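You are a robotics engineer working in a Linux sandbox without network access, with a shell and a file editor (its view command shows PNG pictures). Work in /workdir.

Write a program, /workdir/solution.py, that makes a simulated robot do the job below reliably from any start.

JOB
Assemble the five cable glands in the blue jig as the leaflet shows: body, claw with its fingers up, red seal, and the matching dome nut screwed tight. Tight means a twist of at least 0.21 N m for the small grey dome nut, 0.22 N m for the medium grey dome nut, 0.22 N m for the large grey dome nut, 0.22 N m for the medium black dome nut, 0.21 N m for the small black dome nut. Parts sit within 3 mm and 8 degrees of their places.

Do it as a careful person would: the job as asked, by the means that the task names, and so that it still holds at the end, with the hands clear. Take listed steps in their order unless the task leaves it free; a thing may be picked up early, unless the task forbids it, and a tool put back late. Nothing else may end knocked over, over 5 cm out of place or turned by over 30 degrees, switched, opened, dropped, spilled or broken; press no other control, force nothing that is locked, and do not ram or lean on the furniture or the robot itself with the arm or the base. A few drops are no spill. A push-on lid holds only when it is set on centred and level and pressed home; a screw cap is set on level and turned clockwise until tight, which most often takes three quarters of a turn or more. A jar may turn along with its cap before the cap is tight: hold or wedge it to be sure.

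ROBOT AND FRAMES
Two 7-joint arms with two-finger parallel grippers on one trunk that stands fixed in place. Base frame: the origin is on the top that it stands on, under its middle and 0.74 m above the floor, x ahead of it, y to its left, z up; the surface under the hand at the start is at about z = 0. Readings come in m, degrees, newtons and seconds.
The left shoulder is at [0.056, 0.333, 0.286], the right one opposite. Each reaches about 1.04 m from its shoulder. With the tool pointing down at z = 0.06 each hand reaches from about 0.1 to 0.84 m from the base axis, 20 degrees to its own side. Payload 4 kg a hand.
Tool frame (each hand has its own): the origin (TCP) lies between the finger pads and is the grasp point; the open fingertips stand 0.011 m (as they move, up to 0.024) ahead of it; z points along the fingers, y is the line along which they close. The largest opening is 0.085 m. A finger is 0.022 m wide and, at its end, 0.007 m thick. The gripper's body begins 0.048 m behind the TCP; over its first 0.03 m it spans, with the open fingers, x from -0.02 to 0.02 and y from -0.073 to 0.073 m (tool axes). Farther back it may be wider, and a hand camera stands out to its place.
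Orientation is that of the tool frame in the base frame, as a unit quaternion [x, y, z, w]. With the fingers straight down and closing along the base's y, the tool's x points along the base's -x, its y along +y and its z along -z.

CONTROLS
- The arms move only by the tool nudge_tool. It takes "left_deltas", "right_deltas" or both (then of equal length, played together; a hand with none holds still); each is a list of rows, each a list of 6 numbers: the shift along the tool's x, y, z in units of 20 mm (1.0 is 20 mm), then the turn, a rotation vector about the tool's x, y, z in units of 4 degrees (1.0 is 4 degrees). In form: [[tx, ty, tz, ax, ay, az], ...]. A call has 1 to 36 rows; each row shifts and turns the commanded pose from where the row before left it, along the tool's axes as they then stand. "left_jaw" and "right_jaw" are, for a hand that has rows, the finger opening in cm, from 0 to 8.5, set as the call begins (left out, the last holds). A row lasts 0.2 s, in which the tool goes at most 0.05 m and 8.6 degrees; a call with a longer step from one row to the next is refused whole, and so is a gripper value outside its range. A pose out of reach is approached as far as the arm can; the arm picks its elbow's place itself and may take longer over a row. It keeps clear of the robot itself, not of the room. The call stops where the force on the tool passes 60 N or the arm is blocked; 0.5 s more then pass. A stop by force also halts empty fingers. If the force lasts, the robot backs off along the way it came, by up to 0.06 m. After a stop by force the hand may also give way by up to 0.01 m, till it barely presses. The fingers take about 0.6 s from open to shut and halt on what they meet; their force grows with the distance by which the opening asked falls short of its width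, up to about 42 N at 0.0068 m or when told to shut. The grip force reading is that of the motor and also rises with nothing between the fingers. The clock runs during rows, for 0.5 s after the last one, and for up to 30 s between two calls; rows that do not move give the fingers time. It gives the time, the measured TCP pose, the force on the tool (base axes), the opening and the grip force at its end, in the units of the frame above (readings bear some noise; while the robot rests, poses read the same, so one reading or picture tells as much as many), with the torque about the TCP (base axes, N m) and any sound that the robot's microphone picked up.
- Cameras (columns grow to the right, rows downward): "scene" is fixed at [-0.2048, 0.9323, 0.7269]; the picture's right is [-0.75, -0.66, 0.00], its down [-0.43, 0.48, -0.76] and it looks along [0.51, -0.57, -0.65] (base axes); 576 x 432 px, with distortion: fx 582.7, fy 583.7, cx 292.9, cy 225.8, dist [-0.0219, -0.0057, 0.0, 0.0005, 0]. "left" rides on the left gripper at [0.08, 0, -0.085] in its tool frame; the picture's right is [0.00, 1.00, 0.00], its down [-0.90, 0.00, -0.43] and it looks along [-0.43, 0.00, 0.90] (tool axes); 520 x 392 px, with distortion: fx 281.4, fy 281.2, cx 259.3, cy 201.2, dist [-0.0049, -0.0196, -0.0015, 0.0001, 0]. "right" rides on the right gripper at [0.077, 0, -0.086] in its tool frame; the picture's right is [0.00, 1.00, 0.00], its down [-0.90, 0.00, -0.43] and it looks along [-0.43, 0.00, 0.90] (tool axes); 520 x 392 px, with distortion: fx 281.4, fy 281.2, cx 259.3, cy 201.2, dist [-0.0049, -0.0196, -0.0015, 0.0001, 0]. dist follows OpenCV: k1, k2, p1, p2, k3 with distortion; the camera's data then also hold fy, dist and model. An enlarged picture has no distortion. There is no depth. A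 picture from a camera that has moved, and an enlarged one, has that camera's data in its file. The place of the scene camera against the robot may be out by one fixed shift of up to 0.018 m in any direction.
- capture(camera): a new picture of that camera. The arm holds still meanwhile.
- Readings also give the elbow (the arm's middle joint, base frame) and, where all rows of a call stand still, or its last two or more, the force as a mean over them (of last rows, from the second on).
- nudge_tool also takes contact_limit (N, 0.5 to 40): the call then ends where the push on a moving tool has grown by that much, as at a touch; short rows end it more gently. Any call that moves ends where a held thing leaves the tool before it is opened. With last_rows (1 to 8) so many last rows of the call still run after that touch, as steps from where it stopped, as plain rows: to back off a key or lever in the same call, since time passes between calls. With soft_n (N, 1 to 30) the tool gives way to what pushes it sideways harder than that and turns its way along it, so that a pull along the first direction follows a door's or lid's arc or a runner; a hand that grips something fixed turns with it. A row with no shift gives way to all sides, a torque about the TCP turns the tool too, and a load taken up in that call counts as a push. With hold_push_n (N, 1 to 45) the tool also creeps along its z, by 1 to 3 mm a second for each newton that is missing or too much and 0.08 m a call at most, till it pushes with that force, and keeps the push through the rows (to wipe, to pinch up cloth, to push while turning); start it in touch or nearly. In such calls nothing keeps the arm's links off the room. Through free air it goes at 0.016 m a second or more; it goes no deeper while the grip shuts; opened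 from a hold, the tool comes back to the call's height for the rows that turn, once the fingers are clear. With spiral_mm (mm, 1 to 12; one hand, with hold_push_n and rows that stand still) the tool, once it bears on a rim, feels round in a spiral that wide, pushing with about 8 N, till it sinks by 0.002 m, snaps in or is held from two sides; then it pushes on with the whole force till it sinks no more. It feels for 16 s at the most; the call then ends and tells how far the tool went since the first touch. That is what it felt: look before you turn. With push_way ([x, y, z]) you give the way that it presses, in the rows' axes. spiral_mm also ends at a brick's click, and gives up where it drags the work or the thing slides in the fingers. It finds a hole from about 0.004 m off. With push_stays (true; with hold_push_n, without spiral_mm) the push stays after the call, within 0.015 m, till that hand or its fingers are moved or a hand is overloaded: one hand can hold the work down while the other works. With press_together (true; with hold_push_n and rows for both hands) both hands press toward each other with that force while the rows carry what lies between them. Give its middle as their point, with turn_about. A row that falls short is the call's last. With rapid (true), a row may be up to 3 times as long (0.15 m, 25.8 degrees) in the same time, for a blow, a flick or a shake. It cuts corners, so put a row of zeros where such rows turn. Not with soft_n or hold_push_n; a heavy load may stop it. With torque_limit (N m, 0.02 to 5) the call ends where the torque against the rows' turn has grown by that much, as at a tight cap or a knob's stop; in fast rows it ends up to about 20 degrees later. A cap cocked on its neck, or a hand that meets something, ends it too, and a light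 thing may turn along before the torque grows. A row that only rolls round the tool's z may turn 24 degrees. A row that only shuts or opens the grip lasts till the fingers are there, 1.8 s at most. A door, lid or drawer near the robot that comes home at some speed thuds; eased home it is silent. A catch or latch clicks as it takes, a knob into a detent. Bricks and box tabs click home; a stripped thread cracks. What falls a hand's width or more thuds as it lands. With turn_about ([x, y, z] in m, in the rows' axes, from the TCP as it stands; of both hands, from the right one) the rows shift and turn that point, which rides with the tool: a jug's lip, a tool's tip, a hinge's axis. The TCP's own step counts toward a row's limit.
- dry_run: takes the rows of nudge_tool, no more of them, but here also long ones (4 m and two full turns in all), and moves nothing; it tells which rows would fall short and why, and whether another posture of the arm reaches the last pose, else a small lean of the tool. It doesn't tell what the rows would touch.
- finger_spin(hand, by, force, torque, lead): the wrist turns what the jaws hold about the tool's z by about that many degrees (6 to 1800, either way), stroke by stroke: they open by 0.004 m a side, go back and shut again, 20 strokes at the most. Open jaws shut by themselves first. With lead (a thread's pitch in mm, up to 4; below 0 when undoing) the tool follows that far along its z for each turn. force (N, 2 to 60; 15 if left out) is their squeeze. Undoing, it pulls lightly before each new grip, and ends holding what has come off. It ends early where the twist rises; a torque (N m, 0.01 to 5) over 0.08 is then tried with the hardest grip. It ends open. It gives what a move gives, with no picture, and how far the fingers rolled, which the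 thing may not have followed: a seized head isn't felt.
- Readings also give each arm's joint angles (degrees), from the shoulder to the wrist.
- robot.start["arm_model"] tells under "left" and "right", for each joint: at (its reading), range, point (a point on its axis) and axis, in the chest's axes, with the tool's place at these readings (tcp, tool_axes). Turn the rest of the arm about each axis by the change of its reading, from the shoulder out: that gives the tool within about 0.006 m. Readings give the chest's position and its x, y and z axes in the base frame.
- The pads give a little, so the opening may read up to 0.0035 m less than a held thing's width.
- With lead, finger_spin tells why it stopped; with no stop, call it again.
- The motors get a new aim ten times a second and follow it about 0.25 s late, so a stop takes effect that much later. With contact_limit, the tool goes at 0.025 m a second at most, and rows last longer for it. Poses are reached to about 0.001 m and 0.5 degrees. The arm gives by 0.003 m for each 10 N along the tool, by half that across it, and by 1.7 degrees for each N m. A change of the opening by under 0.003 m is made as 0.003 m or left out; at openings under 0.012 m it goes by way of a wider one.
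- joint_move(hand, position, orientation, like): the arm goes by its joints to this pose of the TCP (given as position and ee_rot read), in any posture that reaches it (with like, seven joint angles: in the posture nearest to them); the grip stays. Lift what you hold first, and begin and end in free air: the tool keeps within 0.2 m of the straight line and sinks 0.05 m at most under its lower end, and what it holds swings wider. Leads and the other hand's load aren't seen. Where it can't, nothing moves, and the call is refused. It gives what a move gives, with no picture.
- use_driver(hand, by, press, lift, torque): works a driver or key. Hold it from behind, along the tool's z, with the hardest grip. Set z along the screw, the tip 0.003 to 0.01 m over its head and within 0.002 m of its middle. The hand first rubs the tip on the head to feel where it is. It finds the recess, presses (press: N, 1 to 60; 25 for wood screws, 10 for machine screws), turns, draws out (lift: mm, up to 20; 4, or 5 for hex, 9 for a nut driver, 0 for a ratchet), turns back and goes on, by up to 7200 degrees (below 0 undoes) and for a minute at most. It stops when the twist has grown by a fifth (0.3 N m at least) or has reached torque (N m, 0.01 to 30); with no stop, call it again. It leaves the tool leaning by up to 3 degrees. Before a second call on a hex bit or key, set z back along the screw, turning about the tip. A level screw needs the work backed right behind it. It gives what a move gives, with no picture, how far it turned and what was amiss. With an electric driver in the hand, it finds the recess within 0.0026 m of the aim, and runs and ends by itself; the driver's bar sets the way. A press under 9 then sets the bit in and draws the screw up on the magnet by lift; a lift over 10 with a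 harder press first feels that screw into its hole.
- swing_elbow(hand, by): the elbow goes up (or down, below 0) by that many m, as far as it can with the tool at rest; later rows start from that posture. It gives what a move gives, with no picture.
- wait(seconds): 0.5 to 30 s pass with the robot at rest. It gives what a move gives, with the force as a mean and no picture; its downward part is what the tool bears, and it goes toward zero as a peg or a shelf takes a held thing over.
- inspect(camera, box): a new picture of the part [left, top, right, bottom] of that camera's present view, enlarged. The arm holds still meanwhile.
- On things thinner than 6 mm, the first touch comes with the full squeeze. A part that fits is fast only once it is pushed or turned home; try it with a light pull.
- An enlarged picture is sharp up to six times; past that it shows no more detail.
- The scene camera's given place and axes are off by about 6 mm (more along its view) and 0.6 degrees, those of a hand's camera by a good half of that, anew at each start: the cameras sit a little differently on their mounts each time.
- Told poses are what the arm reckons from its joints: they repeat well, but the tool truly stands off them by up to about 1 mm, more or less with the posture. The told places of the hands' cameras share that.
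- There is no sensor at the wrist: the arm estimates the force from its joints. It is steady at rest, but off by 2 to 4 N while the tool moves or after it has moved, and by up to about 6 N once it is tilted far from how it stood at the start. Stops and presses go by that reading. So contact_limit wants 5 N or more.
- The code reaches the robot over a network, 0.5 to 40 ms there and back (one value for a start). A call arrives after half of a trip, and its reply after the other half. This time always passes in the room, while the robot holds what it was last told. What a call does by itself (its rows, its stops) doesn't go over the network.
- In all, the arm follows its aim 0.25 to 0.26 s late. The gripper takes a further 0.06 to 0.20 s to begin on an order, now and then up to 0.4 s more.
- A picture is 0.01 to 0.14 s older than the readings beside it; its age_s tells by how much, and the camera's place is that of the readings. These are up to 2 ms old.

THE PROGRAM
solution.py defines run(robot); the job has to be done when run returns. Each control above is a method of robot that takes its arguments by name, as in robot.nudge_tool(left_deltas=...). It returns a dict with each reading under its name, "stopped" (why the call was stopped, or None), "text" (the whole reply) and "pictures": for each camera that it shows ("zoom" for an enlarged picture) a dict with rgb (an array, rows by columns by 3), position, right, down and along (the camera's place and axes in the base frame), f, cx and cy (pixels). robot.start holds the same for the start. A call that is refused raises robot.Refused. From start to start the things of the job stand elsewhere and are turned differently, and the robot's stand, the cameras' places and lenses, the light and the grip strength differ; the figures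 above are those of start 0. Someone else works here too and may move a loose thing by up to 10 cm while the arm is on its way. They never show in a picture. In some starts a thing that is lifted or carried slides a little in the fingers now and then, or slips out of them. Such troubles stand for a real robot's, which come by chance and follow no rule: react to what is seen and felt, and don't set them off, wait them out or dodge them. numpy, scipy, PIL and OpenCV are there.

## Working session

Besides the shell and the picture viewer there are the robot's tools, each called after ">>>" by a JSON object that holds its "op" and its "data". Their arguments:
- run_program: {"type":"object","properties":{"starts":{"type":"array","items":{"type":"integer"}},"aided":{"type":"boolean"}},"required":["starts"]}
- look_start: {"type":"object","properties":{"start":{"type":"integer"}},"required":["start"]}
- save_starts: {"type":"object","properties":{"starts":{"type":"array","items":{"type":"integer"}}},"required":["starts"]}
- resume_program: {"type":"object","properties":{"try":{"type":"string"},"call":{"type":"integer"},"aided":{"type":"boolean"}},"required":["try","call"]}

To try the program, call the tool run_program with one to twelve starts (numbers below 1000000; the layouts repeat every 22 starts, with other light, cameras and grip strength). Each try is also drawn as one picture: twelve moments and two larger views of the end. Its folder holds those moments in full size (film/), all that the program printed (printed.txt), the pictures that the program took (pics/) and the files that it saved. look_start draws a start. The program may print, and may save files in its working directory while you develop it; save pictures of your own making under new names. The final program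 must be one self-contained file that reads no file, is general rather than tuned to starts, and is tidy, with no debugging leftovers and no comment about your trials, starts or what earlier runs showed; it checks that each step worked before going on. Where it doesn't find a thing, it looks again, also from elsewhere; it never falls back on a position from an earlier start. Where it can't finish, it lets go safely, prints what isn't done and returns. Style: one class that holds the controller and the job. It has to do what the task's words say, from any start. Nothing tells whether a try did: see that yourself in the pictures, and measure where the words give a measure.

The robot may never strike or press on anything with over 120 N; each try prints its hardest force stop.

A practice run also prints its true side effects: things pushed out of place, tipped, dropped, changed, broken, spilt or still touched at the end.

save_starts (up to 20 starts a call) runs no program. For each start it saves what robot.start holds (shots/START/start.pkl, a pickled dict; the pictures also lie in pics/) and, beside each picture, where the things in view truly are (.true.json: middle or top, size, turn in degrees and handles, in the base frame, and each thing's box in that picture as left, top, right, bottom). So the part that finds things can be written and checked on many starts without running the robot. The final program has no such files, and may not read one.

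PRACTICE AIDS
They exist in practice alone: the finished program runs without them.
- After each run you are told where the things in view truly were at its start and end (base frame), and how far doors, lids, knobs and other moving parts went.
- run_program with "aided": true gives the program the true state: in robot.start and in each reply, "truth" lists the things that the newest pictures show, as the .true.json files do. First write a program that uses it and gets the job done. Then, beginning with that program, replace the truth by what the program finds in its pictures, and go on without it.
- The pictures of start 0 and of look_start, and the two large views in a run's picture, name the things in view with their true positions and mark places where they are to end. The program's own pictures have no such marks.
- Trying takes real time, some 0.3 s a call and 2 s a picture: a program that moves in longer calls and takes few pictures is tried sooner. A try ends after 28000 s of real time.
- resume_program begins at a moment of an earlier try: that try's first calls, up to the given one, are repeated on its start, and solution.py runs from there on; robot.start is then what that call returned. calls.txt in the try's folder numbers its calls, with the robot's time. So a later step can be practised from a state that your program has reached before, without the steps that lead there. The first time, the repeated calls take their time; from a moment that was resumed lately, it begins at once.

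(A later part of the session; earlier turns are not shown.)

```bash
cd /workdir; cat src/e_job.py; cat src/d_arm.py
```

```text
# ---------------------------------------------------------------- the job

class GlandAssembler:
    def __init__(self, robot):
        self.robot = robot
        self.state = robot.wait(seconds=0.5)
        self.aim = self.pose()
        self.opening = self.state["left_grip_width"]
        self.camera_error = np.zeros(6)
        self.first_picture = robot.capture(camera="left")["pictures"]["left"]
        self.mount = self.mounted_camera(self.aim)
        self.home = self.aim
        self.jig = None
        self.pockets, self.parts, self.boards, self.clutter = [], [], [], []
        self.held, self.strays, self.looks = None, [], []

    # ---- moving

    def pose(self):
        return np.array(self.state["left_position"]), Rotation.from_quat(self.state["left_ee_rot"]).as_matrix()

    def follow(self, poses, opening=None, **options):
        """Takes the tool through the poses. Returns why it stopped short, or None."""
        poses = poses or [self.aim]
        if opening is not None:
            self.opening = opening
            options["left_jaw"] = float(np.clip(opening, 0, OPEN)) * 100
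        for first in range(0, len(poses), 36):
            path = [self.aim] + poses[first:first + 36]
            rows = [np.r_[a[1].T @ (b[0] - a[0]) / 0.02, Rotation.from_matrix(a[1].T @ b[1]).as_rotvec(degrees=True) / 4]
                    for a, b in zip(path, path[1:])]
            self.state = self.robot.nudge_tool(left_deltas=np.round(rows, 6).tolist(), **options)
            trouble = self.state["stopped"] or next((key for key in self.state if "out of reach" in key), None)
            if trouble:
                self.aim = self.reached(path)
                return trouble
            self.aim = path[-1]
        return None

    def reached(self, path):
        """The commanded pose after a stop: the point of the path nearest to the tool, else the tool's own pose."""
        position, turn = self.pose()
        fine = path[:1] + [pose for a, b in zip(path, path[1:]) for pose in between(a, b, 0.0003, 0.5)]
        miss = [np.linalg.norm(p - position) + 0.05 * np.linalg.norm(r - turn) for p, r in fine]
        return fine[int(np.argmin(miss))] if min(miss) < 0.002 else (position, turn)

    def move(self, position, turn=None, step=0.03, **options):
        return self.follow(between(self.aim, (position, self.aim[1] if turn is None else turn), step), **options)

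    def grip(self, opening):
        return self.follow([], opening)

    def clearance(self, positions, turns, hull, skip=(), table=True):
        """The least distance between the hull, at each of the poses, and everything known to stand about."""
        points = positions[:, None] + np.einsum("nij,kj->nki", turns, hull[:, :3])
        gaps = np.minimum(self.fixture_gap(points), points[..., 2] + 0.004 if table else np.inf)
        things = without(self.things(), *self.pockets, *skip)
        columns = [(part.centre, girth(part) * (1.1 if part.kind in HEXAGONAL else 1), part.centre[2] + HEIGHT[part.kind])
                   for part in things]
        columns += [(pocket.centre, ACROSS_FLATS[pocket.size] * 0.55 + 0.005, RIM) for pocket in self.pockets]
        low, high = points.min((0, 1)) - 0.12, points.max((0, 1)) + 0.12
        for centre, radius, top in columns + self.clutter:
            if (centre[:2] > low[:2]).all() and (centre[:2] < high[:2]).all() and top > low[2]:
                gaps = np.minimum(gaps, column_gap(points, centre, radius, top))
        return (gaps - hull[:, 3]).min(1)

    def hull(self):
        """The outline of the hand as it is, with the part that it holds."""
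        hull = hand_hull(max(self.opening, self.state["left_grip_width"]))
        if self.held is None:
            return hull
        points = self.held.grasp[0] + skin(self.held.kind, self.held.size)[::4] @ self.held.grasp[1].T
        return np.vstack([hull, np.c_[points, np.zeros(len(points))]])

    def things(self):
        return self.parts + self.pockets + [part for pocket in self.pockets for part in pocket.stack]

    def fixture_gap(self, points):
        gaps = robot_gap(points)
        if self.jig:
            local = (points - self.jig.centre) @ self.jig.turn
            gaps = np.minimum(gaps, box_gap(local, np.array([-0.047, -0.205, -1]), np.array([0.037, 0.205, 0.005])))
            for low, high in self.boards:
                face = (low[0] - local[..., 0]) * np.sin(BOARD_SLOPE) + local[..., 2] * np.cos(BOARD_SLOPE)
                gaps = np.minimum(gaps, np.maximum(face, box_gap(local, low, high)))
        return gaps

    def fly(self, position, turn):
        """Takes the hand through free air to a pose, over a higher way where the direct one is not clear."""
        hull = self.hull()
        share = np.linspace(0, 1, 25)[:, None]
        for rise in (0, 0.03, 0.06, 0.1, 0.15, 0.22):
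            level = min(self.aim[0][2], position[2]) + rise
            stops = np.array([self.aim[0], position])
            stops[:, 2] = np.maximum(stops[:, 2], level)
            joints = joints_for(stops, np.array([self.aim[1], turn]))[0]
            start = joints[0] if rise else np.array(self.state["left_joint angles"])
            ends = self.clearance(stops, np.array([self.aim[1], turn]), hull).min()
            if self.clearance(*pose_for(start + (joints[1] - start) * share), hull).min() > min(0.015, ends - 0.004):
                break
        if rise:
            self.move(stops[0], step=0.04)
        self.state = self.robot.joint_move(hand="left", position=stops[1].tolist(), like=joints[1].tolist(),
                                           orientation=Rotation.from_matrix(turn).as_quat().tolist())
        self.aim = self.pose() if self.state["stopped"] else (stops[1], turn)
        return self.state["stopped"] or (self.move(position, step=0.04) if stops[1, 2] > position[2] else None)

    # ---- looking

    def mounted_camera(self, pose):
        """The hand camera in the tool frame, from the first picture and the tool's pose at that time."""
        camera = make_camera(self.first_picture, self.camera_error)
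        camera.eye, camera.axes = pose[1].T @ (camera.eye - pose[0]), camera.axes @ pose[1]
        return camera

    def picture(self, point=None, half_width=0.05):
        """A picture of the hand camera: the whole view, or enlarged around a point."""
        if point is None:
            return self.viewed(self.robot.capture(camera="left")["pictures"]["left"])
        position, turn = self.pose()
        local = turn.T @ (point - position)
        full = np.array(np.shape(self.first_picture["rgb"])[1::-1]) / 2
        depth = max((local - self.mount.eye) @ self.mount.axes[2], 0.05)
        half = full * np.clip(self.mount.focus[0] * half_width / depth / full[0], 1 / 6, 1)
        middle = np.clip(project(self.mount, local), half, 2 * full - half)
        box = np.rint(np.r_[middle - half, middle + half]).astype(int).tolist()
        return self.viewed(self.robot.inspect(camera="left", box=box)["pictures"]["zoom"])

    def viewed(self, picture):
        """The view of a picture, with the tool's pose at its moment: the arm may still be settling after a move."""
        view = make_view(picture, self.camera_error)
        turn = view.axes.T @ self.mount.axes
        view.tool = view.eye - turn @ self.mount.eye, turn
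        return view

    def face(self, point, distance, yaw=None, slant=10.0):
        """Points the camera at a point from about above, with a free line of sight. Returns whether it could."""
        yaws, leans = np.array(list(product(np.arange(0, 360, 15), np.arange(-40, 31, 10)))).T
        turns = np.array([facing(a, b) for a, b in zip(yaws, leans)])
        sights = turns @ unit(self.mount.axes[2] - 0.25 * self.mount.axes[1])
        for span in distance * np.array([1, 1.4, 1.9]):
            positions = point - span * sights - turns @ self.mount.eye
            joints, cost = joints_for(positions, turns)
            cost += (np.degrees(np.arccos(-sights[:, 2])) - slant) ** 2 / 200
            cost += np.abs(joints - self.state["left_joint angles"]).max(1) / 100
            cost += abs(joints[:, 6]) / 200 if yaw is None else abs(wrap(yaws - yaw)) / 15
            cost[self.clearance(positions, turns, hand_hull(OPEN)) < 0.025] = np.inf
            rays = point - sights[:, None] * np.linspace(0.04, span, 12)[:, None]
            cost += 100 * np.maximum(0.03 - self.fixture_gap(rays).min(1), 0)
            for i in np.argsort(cost)[:4]:
                with suppress(self.robot.Refused):
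                    if np.isfinite(cost[i]) and not self.fly(positions[i], turns[i]):
                        return True
        return False

    def park_right_arm(self):
        self.state = self.robot.joint_move(hand="right", position=[0.37, -0.33, 0.35], like=[0, 0, 0, 95, 0, 85, 90],
                                           orientation=Rotation.from_matrix(facing(90)).as_quat().tolist())

    def find_jig(self):
        for x, y in ((0.28, 0.4), (0.28, 0.2), (0.28, 0.6), (0.42, 0.4), (0.15, 0.65), (0.3, 0.0)):
            if self.face(np.array([x, y, 0]), 0.5, yaw=0):
                self.jig = find_plate(self.picture())
                if self.jig:
                    self.pockets = [SimpleNamespace(kind="pocket", size=size, black=black, stack=[], tight=False,
                                                    in_doubt=False, tries=0, turn=self.jig.turn @ yawed(30),
                                                    centre=self.jig.centre + self.jig.turn[:, 1] * offset)
                                    for size, black, offset in POCKETS]
                    return True
        return False

    def sight_pockets(self, indices, reach):
        """Camera data, pocket index, pixel of the rim's middle and rotation for each pocket that shows well."""
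        sightings = []
        for i in indices:
            pocket = self.pockets[i]
            view = self.picture(pocket.centre + RIM * UP, 0.06 + reach)
            ray = unit(view.eye - pocket.centre - RIM * UP)
            centre, turn, _ = fit([view], outline_of(pocket), pocket.centre, pocket.turn,
                                  [shift((1, 0, 0), reach), shift((0, 1, 0), reach), shift(ray, 0.008)])
            centre, turn, score = fit([view], outline_of(pocket), centre, turn, [
                shift((1, 0, 0), 0.001), shift((0, 1, 0), 0.001), shift(ray, 0.004), swing(UP, 2)])
            if score > 0.4:
                sightings.append((view.picture, i, project(view, centre + RIM * UP)))
        return sightings

    def calibrate(self):
        """Finds the pockets, and how the camera truly sits on the hand, from views at several turns of the wrist."""
        sightings = self.sight_pockets((0, 2, 4), 0.015)
        self.adjust(sightings)
        for middle, offset in ((1, -100), (1, 0), (3, 0), (3, 100), (2, 100)):
            point = self.pockets[middle].centre + RIM * UP
            if self.face(point, 0.2, yaw=bearing_of(point) + offset, slant=20):
                sightings += self.sight_pockets((middle - 1, middle, middle + 1), 0.012)
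                miss = self.adjust(sightings)
        return miss

    def adjust(self, sightings):
        """Fits the camera's error and the pockets' places to the sightings. Returns the median miss in m."""
        offsets = np.array([offset for _, _, offset in POCKETS])[:, None]

        def misses(x):
            centres = np.c_[x[6:16].reshape(5, 2), np.full(5, RIM)]
            row = centres[:, :2] - x[16:18] - offsets * [-np.sin(x[18]), np.cos(x[18])]
            seen = []
            for picture, i, pixel in sightings:
                camera = make_camera(picture, x[:6])
                span = np.linalg.norm(centres[i] - camera.eye)
                seen.append((project(camera, centres[i]) - pixel) / camera.focus * 0.2 / 0.0004 * min(span / 0.2, 1))
            return np.r_[np.concatenate(seen), x[:3] / 0.006, x[3:6] / 0.012, row.ravel() / 0.001]

        start = np.r_[self.camera_error, np.concatenate([pocket.centre[:2] for pocket in self.pockets]),
                      self.jig.centre[:2], np.arctan2(self.jig.turn[1, 0], self.jig.turn[0, 0])]
        x = least_squares(misses, least_squares(misses, start, x_scale=1e-3, loss="soft_l1").x, x_scale=1e-3, loss="cauchy").x
        self.camera_error = x[:6]
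        self.mount = self.mounted_camera(self.home)
        self.jig.centre, self.jig.turn = np.r_[x[16:18], 0], spin(UP * x[18])
        for pocket, place in zip(self.pockets, x[6:16].reshape(5, 2)):
            pocket.centre, pocket.turn = np.r_[place, 0], self.jig.turn @ yawed(30)
        self.note("adjust", x[:3] * 1000, np.degrees(x[3:6]), x[16:18], np.degrees(x[18]))
        return np.median(np.abs(misses(x)[:-16])) * 0.0004



# ---------------------------------------------------------------- the arm

def facing(yaw, lean=0.0):
    """Tool orientation: fingers down, camera side toward yaw, fingers leaning toward that side by lean."""
    return yawed(yaw) @ np.diag([1.0, -1.0, -1.0]) @ spin([0, np.radians(lean), 0])


def bearing_of(point):
    return np.degrees(np.arctan2(point[..., 1] - SHOULDER[1], point[..., 0] - SHOULDER[0]))


def fingertip(opening):
    """How far the fingertips stand ahead of the TCP at an opening."""
    return np.sqrt(0.0575 ** 2 - (0.037 - (OPEN - opening) / 2) ** 2) - 0.033


def joints_for(positions, turns):
    """Elbow-up joint angles for tool poses, and a cost that grows toward the arm's limits (infinite beyond)."""
    wrist = positions - HAND * turns[:, :, 2] - SHOULDER
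    span, out = np.linalg.norm(wrist, axis=1), np.hypot(wrist[:, 0], wrist[:, 1])
    bend = np.pi - np.arccos(np.clip((UPPER_ARM ** 2 + FOREARM ** 2 - span ** 2) / (2 * UPPER_ARM * FOREARM), -1, 1))
    pitch = np.arctan2(out, wrist[:, 2]) - np.arctan2(FOREARM * np.sin(bend), UPPER_ARM + FOREARM * np.cos(bend))
    heading = np.arctan2(wrist[:, 1], wrist[:, 0])
    local = Rotation.from_euler("ZY", np.c_[heading, pitch + bend]).as_matrix().transpose(0, 2, 1) @ turns
    joints = np.degrees(np.c_[-heading, pitch, 0 * pitch, bend, np.arctan2(local[:, 1, 2], local[:, 0, 2]),
                              np.arccos(np.clip(local[:, 2, 2], -1, 1)), np.arctan2(-local[:, 2, 1], local[:, 2, 0])])
    spare = np.c_[160 - abs(joints[:, 0]), joints[:, 1] + 30, (143.8 - joints[:, 3]) * 5, joints[:, 3] - 20,
                  115 - abs(joints[:, 4]), (joints[:, 5] - 6) * 2, 112 - joints[:, 5], 166 - abs(joints[:, 6])]
    cost = (np.maximum(1 - spare / 20, 0) ** 2).sum(1)
    return joints, np.where((spare.min(1) > 0) & (out > 0.08), cost, np.inf)


def pose_for(joints):
    shoulder = Rotation.from_euler("ZYZ", joints[:, :3] * [-1, 1, 1], degrees=True)
    elbow = shoulder * Rotation.from_euler("Y", joints[:, 3:4], degrees=True)
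    tool = elbow * Rotation.from_euler("ZYZ", joints[:, 4:] - [0, 0, 180], degrees=True)
    return SHOULDER + UPPER_ARM * shoulder.apply(UP) + FOREARM * elbow.apply(UP) + HAND * tool.apply(UP), tool.as_matrix()


def hand_hull(opening):
    """Spheres (x, y, z, radius) in the tool frame that outline the fingers, the palm, the camera and the wrist."""
    tip, half = fingertip(opening), opening / 2
    hull = [(x, side * (half + out), tip - back, 0) for side in (1, -1) for x in np.linspace(-0.011, 0.011, 5)
            for back, out in ((0, 0), (0, 0.0075), (0.011, 0), (0.011, 0.008), (0.016, 0.0135), (0.026, 0.0195))]
    hull += [(x, side * y, z, 0.008) for side in (1, -1) for x in (-0.01, 0.01)
             for y, z in ((half + 0.018, tip - 0.039), (half + 0.025, tip - 0.051), (0.06, -0.06), (0.066, -0.078))]
    hull += [(0, y, -0.068, 0.021) for y in (-0.03, 0, 0.03)]
    hull += [(0, 0, z, 0.046) for z in (-0.11, -0.15, -0.25, -0.31)]
    hull += [(0.082, 0, -0.1, 0.03), (0.05, 0, -0.11, 0.03), (0, 0, -0.195, 0.075)]
    return np.array(hull)


def box_gap(points, low, high):
    """Distance from points to a box, negative inside."""
    beyond = np.maximum(low - points, points - high)
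    return np.linalg.norm(np.maximum(beyond, 0), axis=-1) + np.minimum(beyond.max(-1), 0)


def column_gap(points, centre, radius, top):
    beyond = np.stack([np.linalg.norm(points[..., :2] - centre[:2], axis=-1) - radius, points[..., 2] - top], -1)
    return np.linalg.norm(np.maximum(beyond, 0), axis=-1) + np.minimum(beyond.max(-1), 0)


def robot_gap(points):
    """Distance from points to the arm's own base and to the post between the arms."""
    pole = np.stack([points[..., 0] + 0.35 * np.maximum(points[..., 2] - 0.1, 0), points[..., 1]], -1)
    return np.minimum.reduce([
        column_gap(points, SHOULDER, 0.047, 0.33), np.linalg.norm(points - SHOULDER, axis=-1) - 0.075,
        box_gap(points, SHOULDER - [0.048, 0.035, 1], SHOULDER + [0, 0.035, -0.13]),
        column_gap(points, np.zeros(2), 0.053, 0.1), np.linalg.norm(pole, axis=-1) - 0.025,
        box_gap(points, np.array([-0.125, -0.029, 0.086]), np.array([0.073, 0.029, 0.109]))])


def between(start, end, step=0.03, degrees=7.0):
    """Poses from start (not included) to end on a straight line, in rows that the arm accepts."""
    twist = Rotation.from_matrix(start[1].T @ end[1]).as_rotvec()
    count = int(max(np.linalg.norm(end[0] - start[0]) / step, np.degrees(np.linalg.norm(twist)) / degrees) + 0.999)
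    return [(start[0] + (end[0] - start[0]) * share, start[1] @ spin(twist * share))
            for share in np.arange(1, count + 1) / max(count, 1)]


def arc(start, end, pace):
    """Poses from start to end round the arm's base; with a pace over 1 the reach changes later than the heading."""
    ends, tilts = [], []
    for position, turn in (start, end):
        wrist = position - HAND * turn[:, 2]
        heading, yaw = bearing_of(wrist), yaw_of(turn)
        ends.append([heading, wrap(yaw - heading), np.linalg.norm((wrist - SHOULDER)[:2]), wrist[2]])
        tilts.append(yawed(-yaw) @ turn)
    ends, twist = np.array(ends), Rotation.from_matrix(tilts[0].T @ tilts[1]).as_rotvec()

    def pose_at(share):
        eased = share ** pace if pace >= 1 else 1 - (1 - share) ** (1 / pace)
        heading, yaw, reach, height = ends[0] + (ends[1] - ends[0]) * [share, share, eased, share]
        turn = yawed(heading + yaw) @ tilts[0] @ spin(twist * share)
        return SHOULDER * [1, 1, 0] + yawed(heading)[:, 0] * reach + height * UP + HAND * turn[:, 2], turn

    shares = np.linspace(0, 1, 41)
    fine = [pose_at(share) for share in shares]
    rows = np.cumsum([0] + [max(np.linalg.norm(b[0] - a[0]) / 0.03, np.linalg.norm(b[1] - a[1]) / 0.17, 1e-6)
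                            for a, b in zip(fine, fine[1:])])
    return [pose_at(share) for share in np.interp(np.linspace(0, rows[-1], int(rows[-1]) + 2)[1:], rows, shares)]


def yaw_of(turn):
    return np.degrees(np.arctan2(turn[0, 1], -turn[1, 1]))


def grip_width(part):
    return 2 * (NECK[part.size] if part.kind == "body" else girth(part))


def grasp_of(part, yaw, lean, higher=0.0):
    """An upright part's foot and rotation in the tool frame when it is gripped with the tool at yaw and lean."""
    turn, slope = facing(yaw, lean), abs(np.sin(np.radians(lean)))
    corner = max(0.0, 0.011 - 0.0025 / max(slope, 0.01))
    height = TIP[part.kind] + higher + (0.011 - corner) * slope
    touch = np.array([-np.sign(lean) * corner, 0, fingertip(grip_width(part))])
    return touch - turn.T @ UP * height, turn.T @ part.turn


def loose_grasp(part, yaw, lean, height, depth):
    """Grasp and gripped width for a part in any attitude, with the fingertips depth beyond a point of its axis."""
    axes = facing(yaw, lean).T @ part.turn
    points = (skin(part.kind, part.size) - height * UP) @ axes.T
    covered_width = 2 * np.abs(points[(abs(points[:, 0]) < 0.011) & (points[:, 2] < depth), 1]).max(initial=0)
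    width = min(covered_width, 2 * girth(part))
    return ((fingertip(width) - depth) * UP - height * axes[:, 2], axes), width


def upright_lean(grasp):
    """The lean of the tool at which a part, held in a grasp, is upright."""
    return np.degrees(np.arctan2(grasp[1][0, 2], -grasp[1][2, 2]))


def tool_pose(grasp, centre, turn):
    """The tool pose that puts a part, held in a grasp, at centre with rotation turn."""
    tool = turn @ grasp[1].T
    return centre - tool @ grasp[0], tool


def way_back(turn):
    """The step back along the tool's axis that gains one unit of height."""
    return turn[..., 2] / turn[..., 2:, 2]


def stacked(poses):
    return tuple(np.array(column) for column in zip(*poses))
```

```bash
cd /workdir; sed -n 1,330p src/f_job.py
```

```text
    # ---- finding the loose parts

    def notice(self, view):
        """Enters the upright loose parts that a picture shows among the known parts, and returns them."""
        found = []
        for part in find_parts(view):
            top = part.centre + HEIGHT[part.kind] * UP
            sight = top + unit(view.eye - top) * np.linspace(0, 0.25, 26)[:, None]
            over_jig = (abs((sight[:4] - self.jig.centre) @ self.jig.turn) < [0.03, 0.2, 1]).all(1).any()
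            if over_jig or self.fixture_gap(sight).min() < 0 or self.in_clutter(part):
                continue
            rivals = [other for other in self.parts if overlap(part, other)]
            if all(part.evidence > other.evidence - 0.03 for other in rivals):
                self.parts = without(self.parts, *rivals) + [part]
                found.append(part)
        return found

    def in_clutter(self, part):
        return any(np.linalg.norm(part.centre[:2] - centre) < radius - 0.02 for centre, radius, _ in self.clutter)

    def lookouts(self, turn=0):
        """Points round the jig whose surroundings together cover the work place; turn varies them."""
        points = []
        for row, ys in zip((0.19, 0, -0.21), ((0.21, -0.02, -0.26), (-0.26, -0.02, 0.21), (0.21, -0.02, -0.26))):
            for y in ys:
                point = self.jig.centre + self.jig.turn @ (np.array([row, y, 0]) + 0.05 * np.sign(turn) * yawed(turn)[0])
                outward = (point - SHOULDER) * [1, 1, 0]
                points.append(point + unit(outward) * max(0.12 - np.linalg.norm(outward), 0))
        return points

    def survey(self, turn=0):
        """Looks over the whole work place for parts, boards and other things; turn varies the points of view."""
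        views = []
        for point in self.lookouts(turn):
            if self.face(point, 0.4, yaw=bearing_of(point) + wrap(turn, 180)):
                view = self.picture(point, LOOKOUT)
                self.notice(view)
                if not turn:
                    self.looks.append(SimpleNamespace(point=point, pose=self.aim, view=view))
                    self.dump("survey", view, self.jig, point=point)
                    views.append(self.picture())
        if views:
            self.boards, self.clutter = find_furniture(views, self.jig, self.parts)
            self.parts = [part for part in self.parts if not self.in_clutter(part)
                          and self.fixture_gap(part.centre[None] + HEIGHT[part.kind] * UP)[0] > 0]
        self.note("survey", " ".join(f"{p.kind}{p.size}{'b' * p.black}({p.centre[0]:.3f},{p.centre[1]:.3f}):{p.score:.2f}" for p in sorted(self.parts, key=lambda p: (p.kind, p.size))))
        self.note("furniture", np.array(self.boards), [(c.round(3), round(r, 3)) for c, r, _ in self.clutter])

    def search_around(self, point):
        for turn in (-50, 50):
            if self.face(point * [1, 1, 0], 0.36, yaw=bearing_of(point) + turn):
                self.notice(self.picture(point * [1, 1, 0], 0.18))

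    def locate(self, wanted):
        """An upright loose part like the wanted one, freshly seen from close by, or None."""
        def suits(part):
            return (part.kind, part.size, part.black) == (wanted.kind, wanted.size, wanted.black)

        for turn in (None, 70, 200):
            if turn:
                self.survey(turn)
            for _ in range(6):
                likely = max(filter(suits, self.parts), key=lambda part: part.score, default=None)
                if likely is None:
                    break
                near = self.face(likely.centre + 0.01 * UP, 0.21, slant=5)
                self.parts, wanted.centre = without(self.parts, likely), likely.centre
                view = self.picture(likely.centre, 0.1) if near else None
                seen = self.notice(view) if near else []
                self.note("look", wanted.kind, wanted.size, likely.centre[:2], " ".join(f"{p.kind}{p.size}{'b' * p.black}:{p.score:.2f}" for p in seen), near and "slant %.0f" % np.degrees(np.arccos(unit(view.eye - likely.centre)[2])))
                part = next(filter(suits, seen), None)
                if part is None:
                    self.search_around(likely.centre)
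                elif np.linalg.norm(part.centre - likely.centre) < 0.02 and self.refine(part, view, 0.002) > 0.45:
                    return part
        return None

    def screened(self, view, things):
        """The view, with a test of which points the fingers or the things hide in it."""
        position, turn = view.tool
        width = self.state["left_grip_width"]

        def hidden(points):
            local, eye = (points - position) @ turn, (view.eye - position) @ turn
            rays = local[:, None] + (eye - local)[:, None] * np.linspace(0.01, 0.8, 40)[:, None]
            gone = ((abs(rays[..., 0]) < 0.012) & (abs(rays[..., 1]) > width / 2 + 0.0005)
                    & (rays[..., 2] < fingertip(width) + 0.001) & (rays[..., 2] > -0.1)).any(1)
            for thing in things:
                if len(points) and np.linalg.norm(points[0] - thing.centre) < 0.1:
                    gone |= covered(shape(thing.kind, thing.size), (points - thing.centre) @ thing.turn,
                                    (view.eye - thing.centre) @ thing.turn)
            return gone

        view.hidden = hidden
        return view

    def view_of(self, thing, others=()):
        """An enlarged picture of a thing that the others may partly hide."""
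        view = self.picture(thing.centre + 0.015 * thing.turn[:, 2], 1.35 * (girth(thing) + 0.016))
        return self.screened(view, without(others, thing))

    def refine(self, thing, view, reach):
        """Corrects the place of an upright thing by a picture. Returns how well it shows."""
        self.dump("refine", view, thing, held=self.held and dict(vars(self.held)))
        centre, turn, score = fit([view], outline_of(thing), thing.centre, thing.turn, level_freedoms(thing, reach))
        self.note("  refine", thing.kind, "%.2f" % score, (centre - thing.centre)[:2] * 1000)
        if score > 0.45:
            thing.centre, thing.turn = centre, turn
        return score

    def unexplained_view(self, part, point, half_width, before=None):
        """An enlarged picture whose edges are dimmed or blanked where they can't be those of a mislaid part."""
        view = self.screened(self.picture(point, half_width), self.things())
        height, width = view.rgb.shape[:2]
        known = np.zeros((height, width), np.uint8)
        for thing in self.things():
            points = thing.centre + contour(thing.kind, thing.size, thing.turn.T @ (view.eye - thing.centre))[0] @ thing.turn.T
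            radius = round(0.001 * view.focus[0] / np.linalg.norm(view.eye - thing.centre))
            for pixel in np.rint(project(view, points)).clip(-99, 999).astype(int).tolist():
                cv2.circle(known, pixel, radius, 1, -1)
        table = on_plane(view, np.dstack(np.mgrid[:height, :width][::-1]).reshape(-1, 2), 0.015).reshape(height, width, 3)
        sights = table[::4, ::4, None] + unit(view.eye - table[::4, ::4, None]) * np.linspace(0, 0.25, 8)[:, None]
        blocked = cv2.resize((self.fixture_gap(sights).min(2) < 0).astype(np.uint8), (width, height))
        red, blue = hue_of(cv2.GaussianBlur(view.rgb, (0, 0), 1), table_colour(view, point))
        foreign = red < 0.35 if part.kind == "seal" else (red > 0.5) | (blue > 0.55)
        possible = 1 - (blocked | cv2.erode(foreign.astype(np.uint8), np.ones((7, 7))))
        if before:
            possible &= changes(view.rgb, sample(before.rgb, project(before, table)))
        view.unexplained = possible * (1 - known.astype(np.float32))
        view.edges = view.edges * (possible * (1 - known.astype(np.float32) / 2))[..., None]
        return view

    def ranked(self, part, views, seeds):
        """The poses fitted from the seeds, best first, without those at which a known part of its kind stands."""
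        poses = [fit_freely(views, part, *seed) for seed in seeds]
        twins = [middle_of(thing) for thing in self.things() if thing.kind == part.kind]
        return sorted((pose for pose in poses if all(np.linalg.norm(pose[0] + HEIGHT[part.kind] / 2 * pose[1][:, 2] - twin) > 0.012
                                                     for twin in twins)), key=lambda pose: -pose[2])

    def examine(self, part, look):
        """Repeats a look of the first survey and seeks a part among what has changed. Returns whether it is there."""
        if self.fly(*look.pose):
            return False
        wide = self.unexplained_view(part, look.point, LOOKOUT, look.view)
        seeds = [(*pose, wide.eye) for height in (0.014, 0.045)
                 for pose in distinct(likely_poses(wide, part, look.point + height * UP, 320, 0.00125), part, 8)]
        poses = self.ranked(part, [wide], seeds)
        self.note("examine", part.kind, part.size, look.point, [(p[0].round(3).tolist(), round(tilt_of(p[1])), round(p[2], 2)) for p in poses[:3]])
        self.dump("examine", wide, part, point=look.point)
        for _ in range(3):
            if not poses or poses[0][2] < 0.42:
                break
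            here = [pose for pose in poses if np.linalg.norm((pose[0] - poses[0][0])[:2]) < 0.04]
            poses = without(poses, *here)
            if self.pin_down(part, here, [wide]):
                return True
        return False

    def pin_down(self, part, poses, views=()):
        """Settles a part's pose by two close pictures, from poses that are guessed or seen. Returns whether it shows."""
        for slant, turn in ((8, 0), (30, 120)):
            point = poses[0][0] + HEIGHT[part.kind] / 2 * poses[0][1][:, 2]
            eye = views[-1].eye if views else point + UP
            point = eye + (point - eye) * (eye[2] - np.clip(point[2], 0.008, 0.06)) / (eye - point)[2]
            if not self.face(point, 0.2, yaw=yaw_of(self.aim[1]) + turn if turn else None, slant=slant):
                return False
            view = self.unexplained_view(part, point, 0.07)
            views = [*views, view]
            seeds = [(*pose[:2], eye) for pose in distinct(poses, part, 3)]
            seeds += [(*pose, view.eye) for pose in distinct(likely_poses(view, part, point, 160, 0.0008), part, 6)]
            seeds += [(pocket.centre + SEAT[part.kind] * UP, pocket.turn, view.eye) for pocket in self.pockets
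                      if self.takes(pocket, part) and np.linalg.norm((pocket.centre - point)[:2]) < 0.04]
            poses = self.ranked(part, views, seeds)
            self.note("  close", [(p[0].round(3).tolist(), round(tilt_of(p[1])), round(p[2], 2)) for p in distinct(poses, part, 3)])
            self.dump("close", view, part, point=point, n=len(views), best=poses[:1])
            if not poses or poses[0][2] < 0.42:
                return False
        centre, turn, score = max(poses[0], fit_freely(views, part, *flipped(part, *poses[0][:2]), view.eye), key=lambda pose: pose[2])
        lowest = (centre + skin(part.kind, part.size) @ turn.T)[:, 2].min()
        self.note("  pinned", centre, "tilt %.0f" % tilt_of(turn), "%.2f" % score, "low %.1f" % (1000 * lowest))
        if score < 0.5 or lowest < -0.004:
            return False
        part.centre, part.turn, part.score, part.evidence = centre, turn, score, 0.0
        return True

    # ---- planning grasps

    def strain(self, poses, opening, skip=(), rises=(0, 0.02, HOVER), slanting=False):
        """How awkward each tool pose is, with the upright or slanting way down to it; infinite where it can't be had."""
        positions, turns = stacked(poses)
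        ways = way_back(turns) if slanting else UP
        joints, cost = joints_for(positions, turns)
        cost = np.maximum(cost, joints_for(positions + rises[-1] * ways, turns)[1])
        hull = hand_hull(opening)
        for rise in rises:
            free = np.isfinite(cost)
            if free.any():
                gap = self.clearance((positions + rise * ways)[free], turns[free], hull, skip)
                cost[free] += np.where(gap > 0.0015, np.maximum(1 - gap / 0.008, 0) ** 2 * 2, np.inf)
        return cost + abs(joints[:, 6]) / 300

    def plan_seat(self, part, grasp, pocket):
        """Cost and rotation of the best way to put a part, held in a grasp, in its place in a pocket."""
        turns = [pocket.turn @ yawed(angle) for angle in range(0, 360, 60 if part.kind == "body" else 15)]
        foot = pocket.centre + (SEAT[part.kind] + DROP[part.kind]) * UP
        cost = self.strain([tool_pose(grasp, foot, turn) for turn in turns], grip_width(part) + 0.01, [part] + pocket.stack)
        return cost.min(), turns[int(cost.argmin())]

    def plan_grasp(self, part, pocket=None):
        """The best way to take an upright part, and whether that also serves to fit it in the pocket; or None."""
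        flat = np.degrees(np.arctan2(part.turn[1, 0], part.turn[0, 0])) + 90
        angles = np.arange(0, 360, 10)
        on_corners = (angles % 60 > 0) & (part.kind == "nut")
        width, options = grip_width(part), []
        for lean in (0, 12, -12, 20, -20, -26, -30, 30, -33, -36, -40, 40, -46, -55, 55):
            if options and min(option.cost for option in options) < (lean / 20) ** 2:
                break
            grasps = [grasp_of(part, flat + angle, lean, 0.0105 * high) for angle, high in zip(angles, on_corners)]
            poses = [tool_pose(grasp, part.centre, part.turn) for grasp in grasps]
            for gap, penalty in ((0.014, 0), (0.01, 0.4), (0.006, 1.5)):
                cost = self.strain(poses, width + gap, [part], slanting=True) + penalty + (lean / 20) ** 2 + 4 * on_corners
                for i in np.argsort(cost)[:3]:
                    if np.isfinite(cost[i]):
                        onward = self.plan_seat(part, grasps[i], pocket)[0] if pocket and abs(lean) <= 20 else np.inf
                        options.append(SimpleNamespace(cost=cost[i] + min(onward, 8), grasp=grasps[i], width=width,
                                                       opening=width + gap, direct=onward < 8))
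        best = min(options, key=lambda option: option.cost, default=None)
        self.note("  plan", best and ("%.2f" % best.cost, round(best.opening - width, 3), best.direct, round(upright_lean(best.grasp))))
        return best

    def plan_rescue(self, part):
        """The best way to take a part in any attitude so that it can be turned toward upright, or None."""
        axis = part.turn[:, 2]
        yaws = np.degrees(np.arctan2(axis[1], axis[0])) + np.array([0, 180])
        if abs(axis[2]) > 0.85:
            flat = np.degrees(np.arctan2(part.turn[1, 0], part.turn[0, 0])) + 90
            yaws = flat + np.arange(0, 360, 60 if part.kind in HEXAGONAL else 20)
        options = []
        for height, depth in product((0.0135, 0.005, 0.024), (0.006, 0.003, 0.001)):
            for yaw, lean in product(yaws, range(-60, 61, 10) if height < HEIGHT[part.kind] - 0.002 else ()):
                grasp, width = loose_grasp(part, yaw, lean, height, depth)
                pose = tool_pose(grasp, part.centre, part.turn)
                remaining = abs(upright_lean(grasp)) - 90 * (axis[2] < -0.7)
                cost = (max(remaining - 60, 0) / 5 + (lean / 40) ** 2 + 5 * abs(grasp[1][1, 2])
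                        + 400 * (0.006 - depth) + (height != 0.0135))
                if width > 0.008 and (pose[0] + hand_hull(width)[:, :3] @ pose[1].T)[:, 2].min() > 0.0015:
                    options.append(SimpleNamespace(cost=cost, grasp=grasp, width=width, pose=pose))
        best = None
        for gap, penalty in ((0.014, 0), (0.007, 1.5)) if options else ():
            opening = 2 * girth(part) * (1.155 if part.kind in HEXAGONAL and abs(axis[2]) <= 0.85 else 1) + gap
            cost = self.strain([option.pose for option in options], opening, slanting=True)
            cost += [option.cost + penalty for option in options]
            if cost.min() < (best.cost if best else np.inf):
                option = options[int(cost.argmin())]
                best = SimpleNamespace(cost=cost.min(), grasp=option.grasp, width=option.width, opening=opening)
        self.note("  rescue", best and ("%.2f" % best.cost, round(best.width, 4), round(best.opening, 3), round(upright_lean(best.grasp)), best.grasp[0].round(3).tolist()))
        return best

    def plan_rest(self, part):
        """Tool pose that puts the held part on a free spot of the table: upright if it can be, else on its side."""
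        xs, ys = np.meshgrid(np.arange(-0.22, 0.2, 0.03), np.arange(-0.3, 0.25, 0.03))
        spots = self.jig.centre + np.c_[xs.ravel(), ys.ravel(), 0 * xs.ravel()] @ self.jig.turn.T
        room = self.clearance(spots + 0.004 * UP, np.tile(np.eye(3), (len(spots), 1, 1)), np.zeros((1, 4)), table=False)
        reach = np.linalg.norm((spots - SHOULDER)[:, :2], axis=1)
        effort = 3 * np.linalg.norm(spots - self.aim[0], axis=1) + 60 * np.maximum(0.06 - room, 0) + 20 * np.maximum(0.28 - reach, 0)
        choice = [i for i in np.argsort(effort)[:40] if room[i] > girth(part) + 0.008]
        points = part.grasp[0] + skin(part.kind, part.size) @ part.grasp[1].T
        middle = part.grasp[0] + HEIGHT[part.kind] / 2 * part.grasp[1][:, 2]
        for tilt in (0, 8, -8, 15, -15, 90, -90, 78, -78, 102, -102, 180, 165, -165):
            lean = wrap(upright_lean(part.grasp) + tilt)
            if abs(lean) > 75 or not choice:
                continue
            down = -facing(0, lean)[2]
            height = max((points @ down).max(), (hand_hull(part.width)[:, :3] @ down).max() + 0.002)
            turns = [facing(yaw, lean) for yaw in range(0, 360, 20)]
            poses = [(spots[i] - turn @ middle * [1, 1, 0] + height * UP, turn) for i in choice for turn in turns]
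            cost = self.strain(poses, part.width + 0.01) + np.repeat(effort[choice], len(turns))
            if np.isfinite(cost.min()):
                self.note("  set down", poses[int(cost.argmin())][0], "tilt", tilt, "lean %.0f" % lean, "%.1f" % cost.min())
                return poses[int(cost.argmin())]
        return None

    # ---- picking and placing

    def lower(self, position, slow):
        """Goes down to a position, the last stretch slowly and watching for a touch. Returns the height left."""
        if self.aim[0][2] > position[2] + slow + 0.002:
            if self.move(position + slow * UP):
                return self.aim[0][2] - position[2]
        self.move(position, step=0.004, contact_limit=TOUCH)
        self.note("  lower", "left %.1f" % ((self.pose()[0][2] - position[2]) * 1000), (self.pose()[0] - position)[:2] * 1000, self.state["left_contact_force"], self.state["stopped"])
        return self.pose()[0][2] - position[2] if self.state["stopped"] else 0.0

    def rise(self, height=HOVER):
        return self.move(self.aim[0] + height * UP, step=0.02)

    def pick(self, part, plan):
        """Grips a part if it is still where it was seen. Returns whether it is held."""
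        position, turn = tool_pose(plan.grasp, part.centre, part.turn)
        hover = position + HOVER * way_back(turn)
        if self.fly(hover, turn):
            return False
        self.grip(plan.opening)
        if any(part is other for other in self.parts):
            view = self.view_of(part, self.things())
            centre, _, score = fit([view], outline_of(part), part.centre, part.turn, level_freedoms(part, 0.005))
            self.note("  hover", "%.2f" % score, (centre - part.centre) @ turn[:, :2] * 1000)
            if score < 0.4 or np.linalg.norm(centre - part.centre) > 0.0022 + 0.003 * np.hypot(*turn[:2, 2]):
                self.mislay(part)
                return False
        held = self.lower(position, HOVER) < 0.002 and self.take_hold(part, plan.width)
        if not held:
            self.grip(plan.opening)
        if self.move(hover, step=0.02) and held and self.track() is None or not held:
            self.mislay(part)
        return self.held is part

    def take_hold(self, part, width):
        """Shuts the fingers on a part and notes how it shows between them. Returns whether it is held."""
        self.grip(width - SQUEEZE[part.kind])
        view = self.view_of(part, self.things())
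        position, turn = view.tool
        askew = np.cross(part.turn[:, 2], turn[:, 1]) * -(part.turn[:, 2] @ turn[:, 1])
        middle = middle_of(part) - turn[:, 1] * ((middle_of(part) - position) @ turn[:, 1])
        part.turn = spin(askew) @ part.turn
        part.centre = middle - HEIGHT[part.kind] / 2 * part.turn[:, 2]
        freedoms = level_freedoms(part, 0.003, 6 if tilt_of(part.turn) < 5 else 30)
        centre, rotation, score = fit([view], outline_of(part), part.centre, part.turn, freedoms)
        self.note("  grip", "%.1f" % ((self.state["left_grip_width"] - width) * 1000), self.state["left_gripper_force"], "%.2f" % score, (centre - part.centre) @ turn[:, :2] * 1000)
        self.dump("grip", view, part, fitted=(centre, rotation, score))
```

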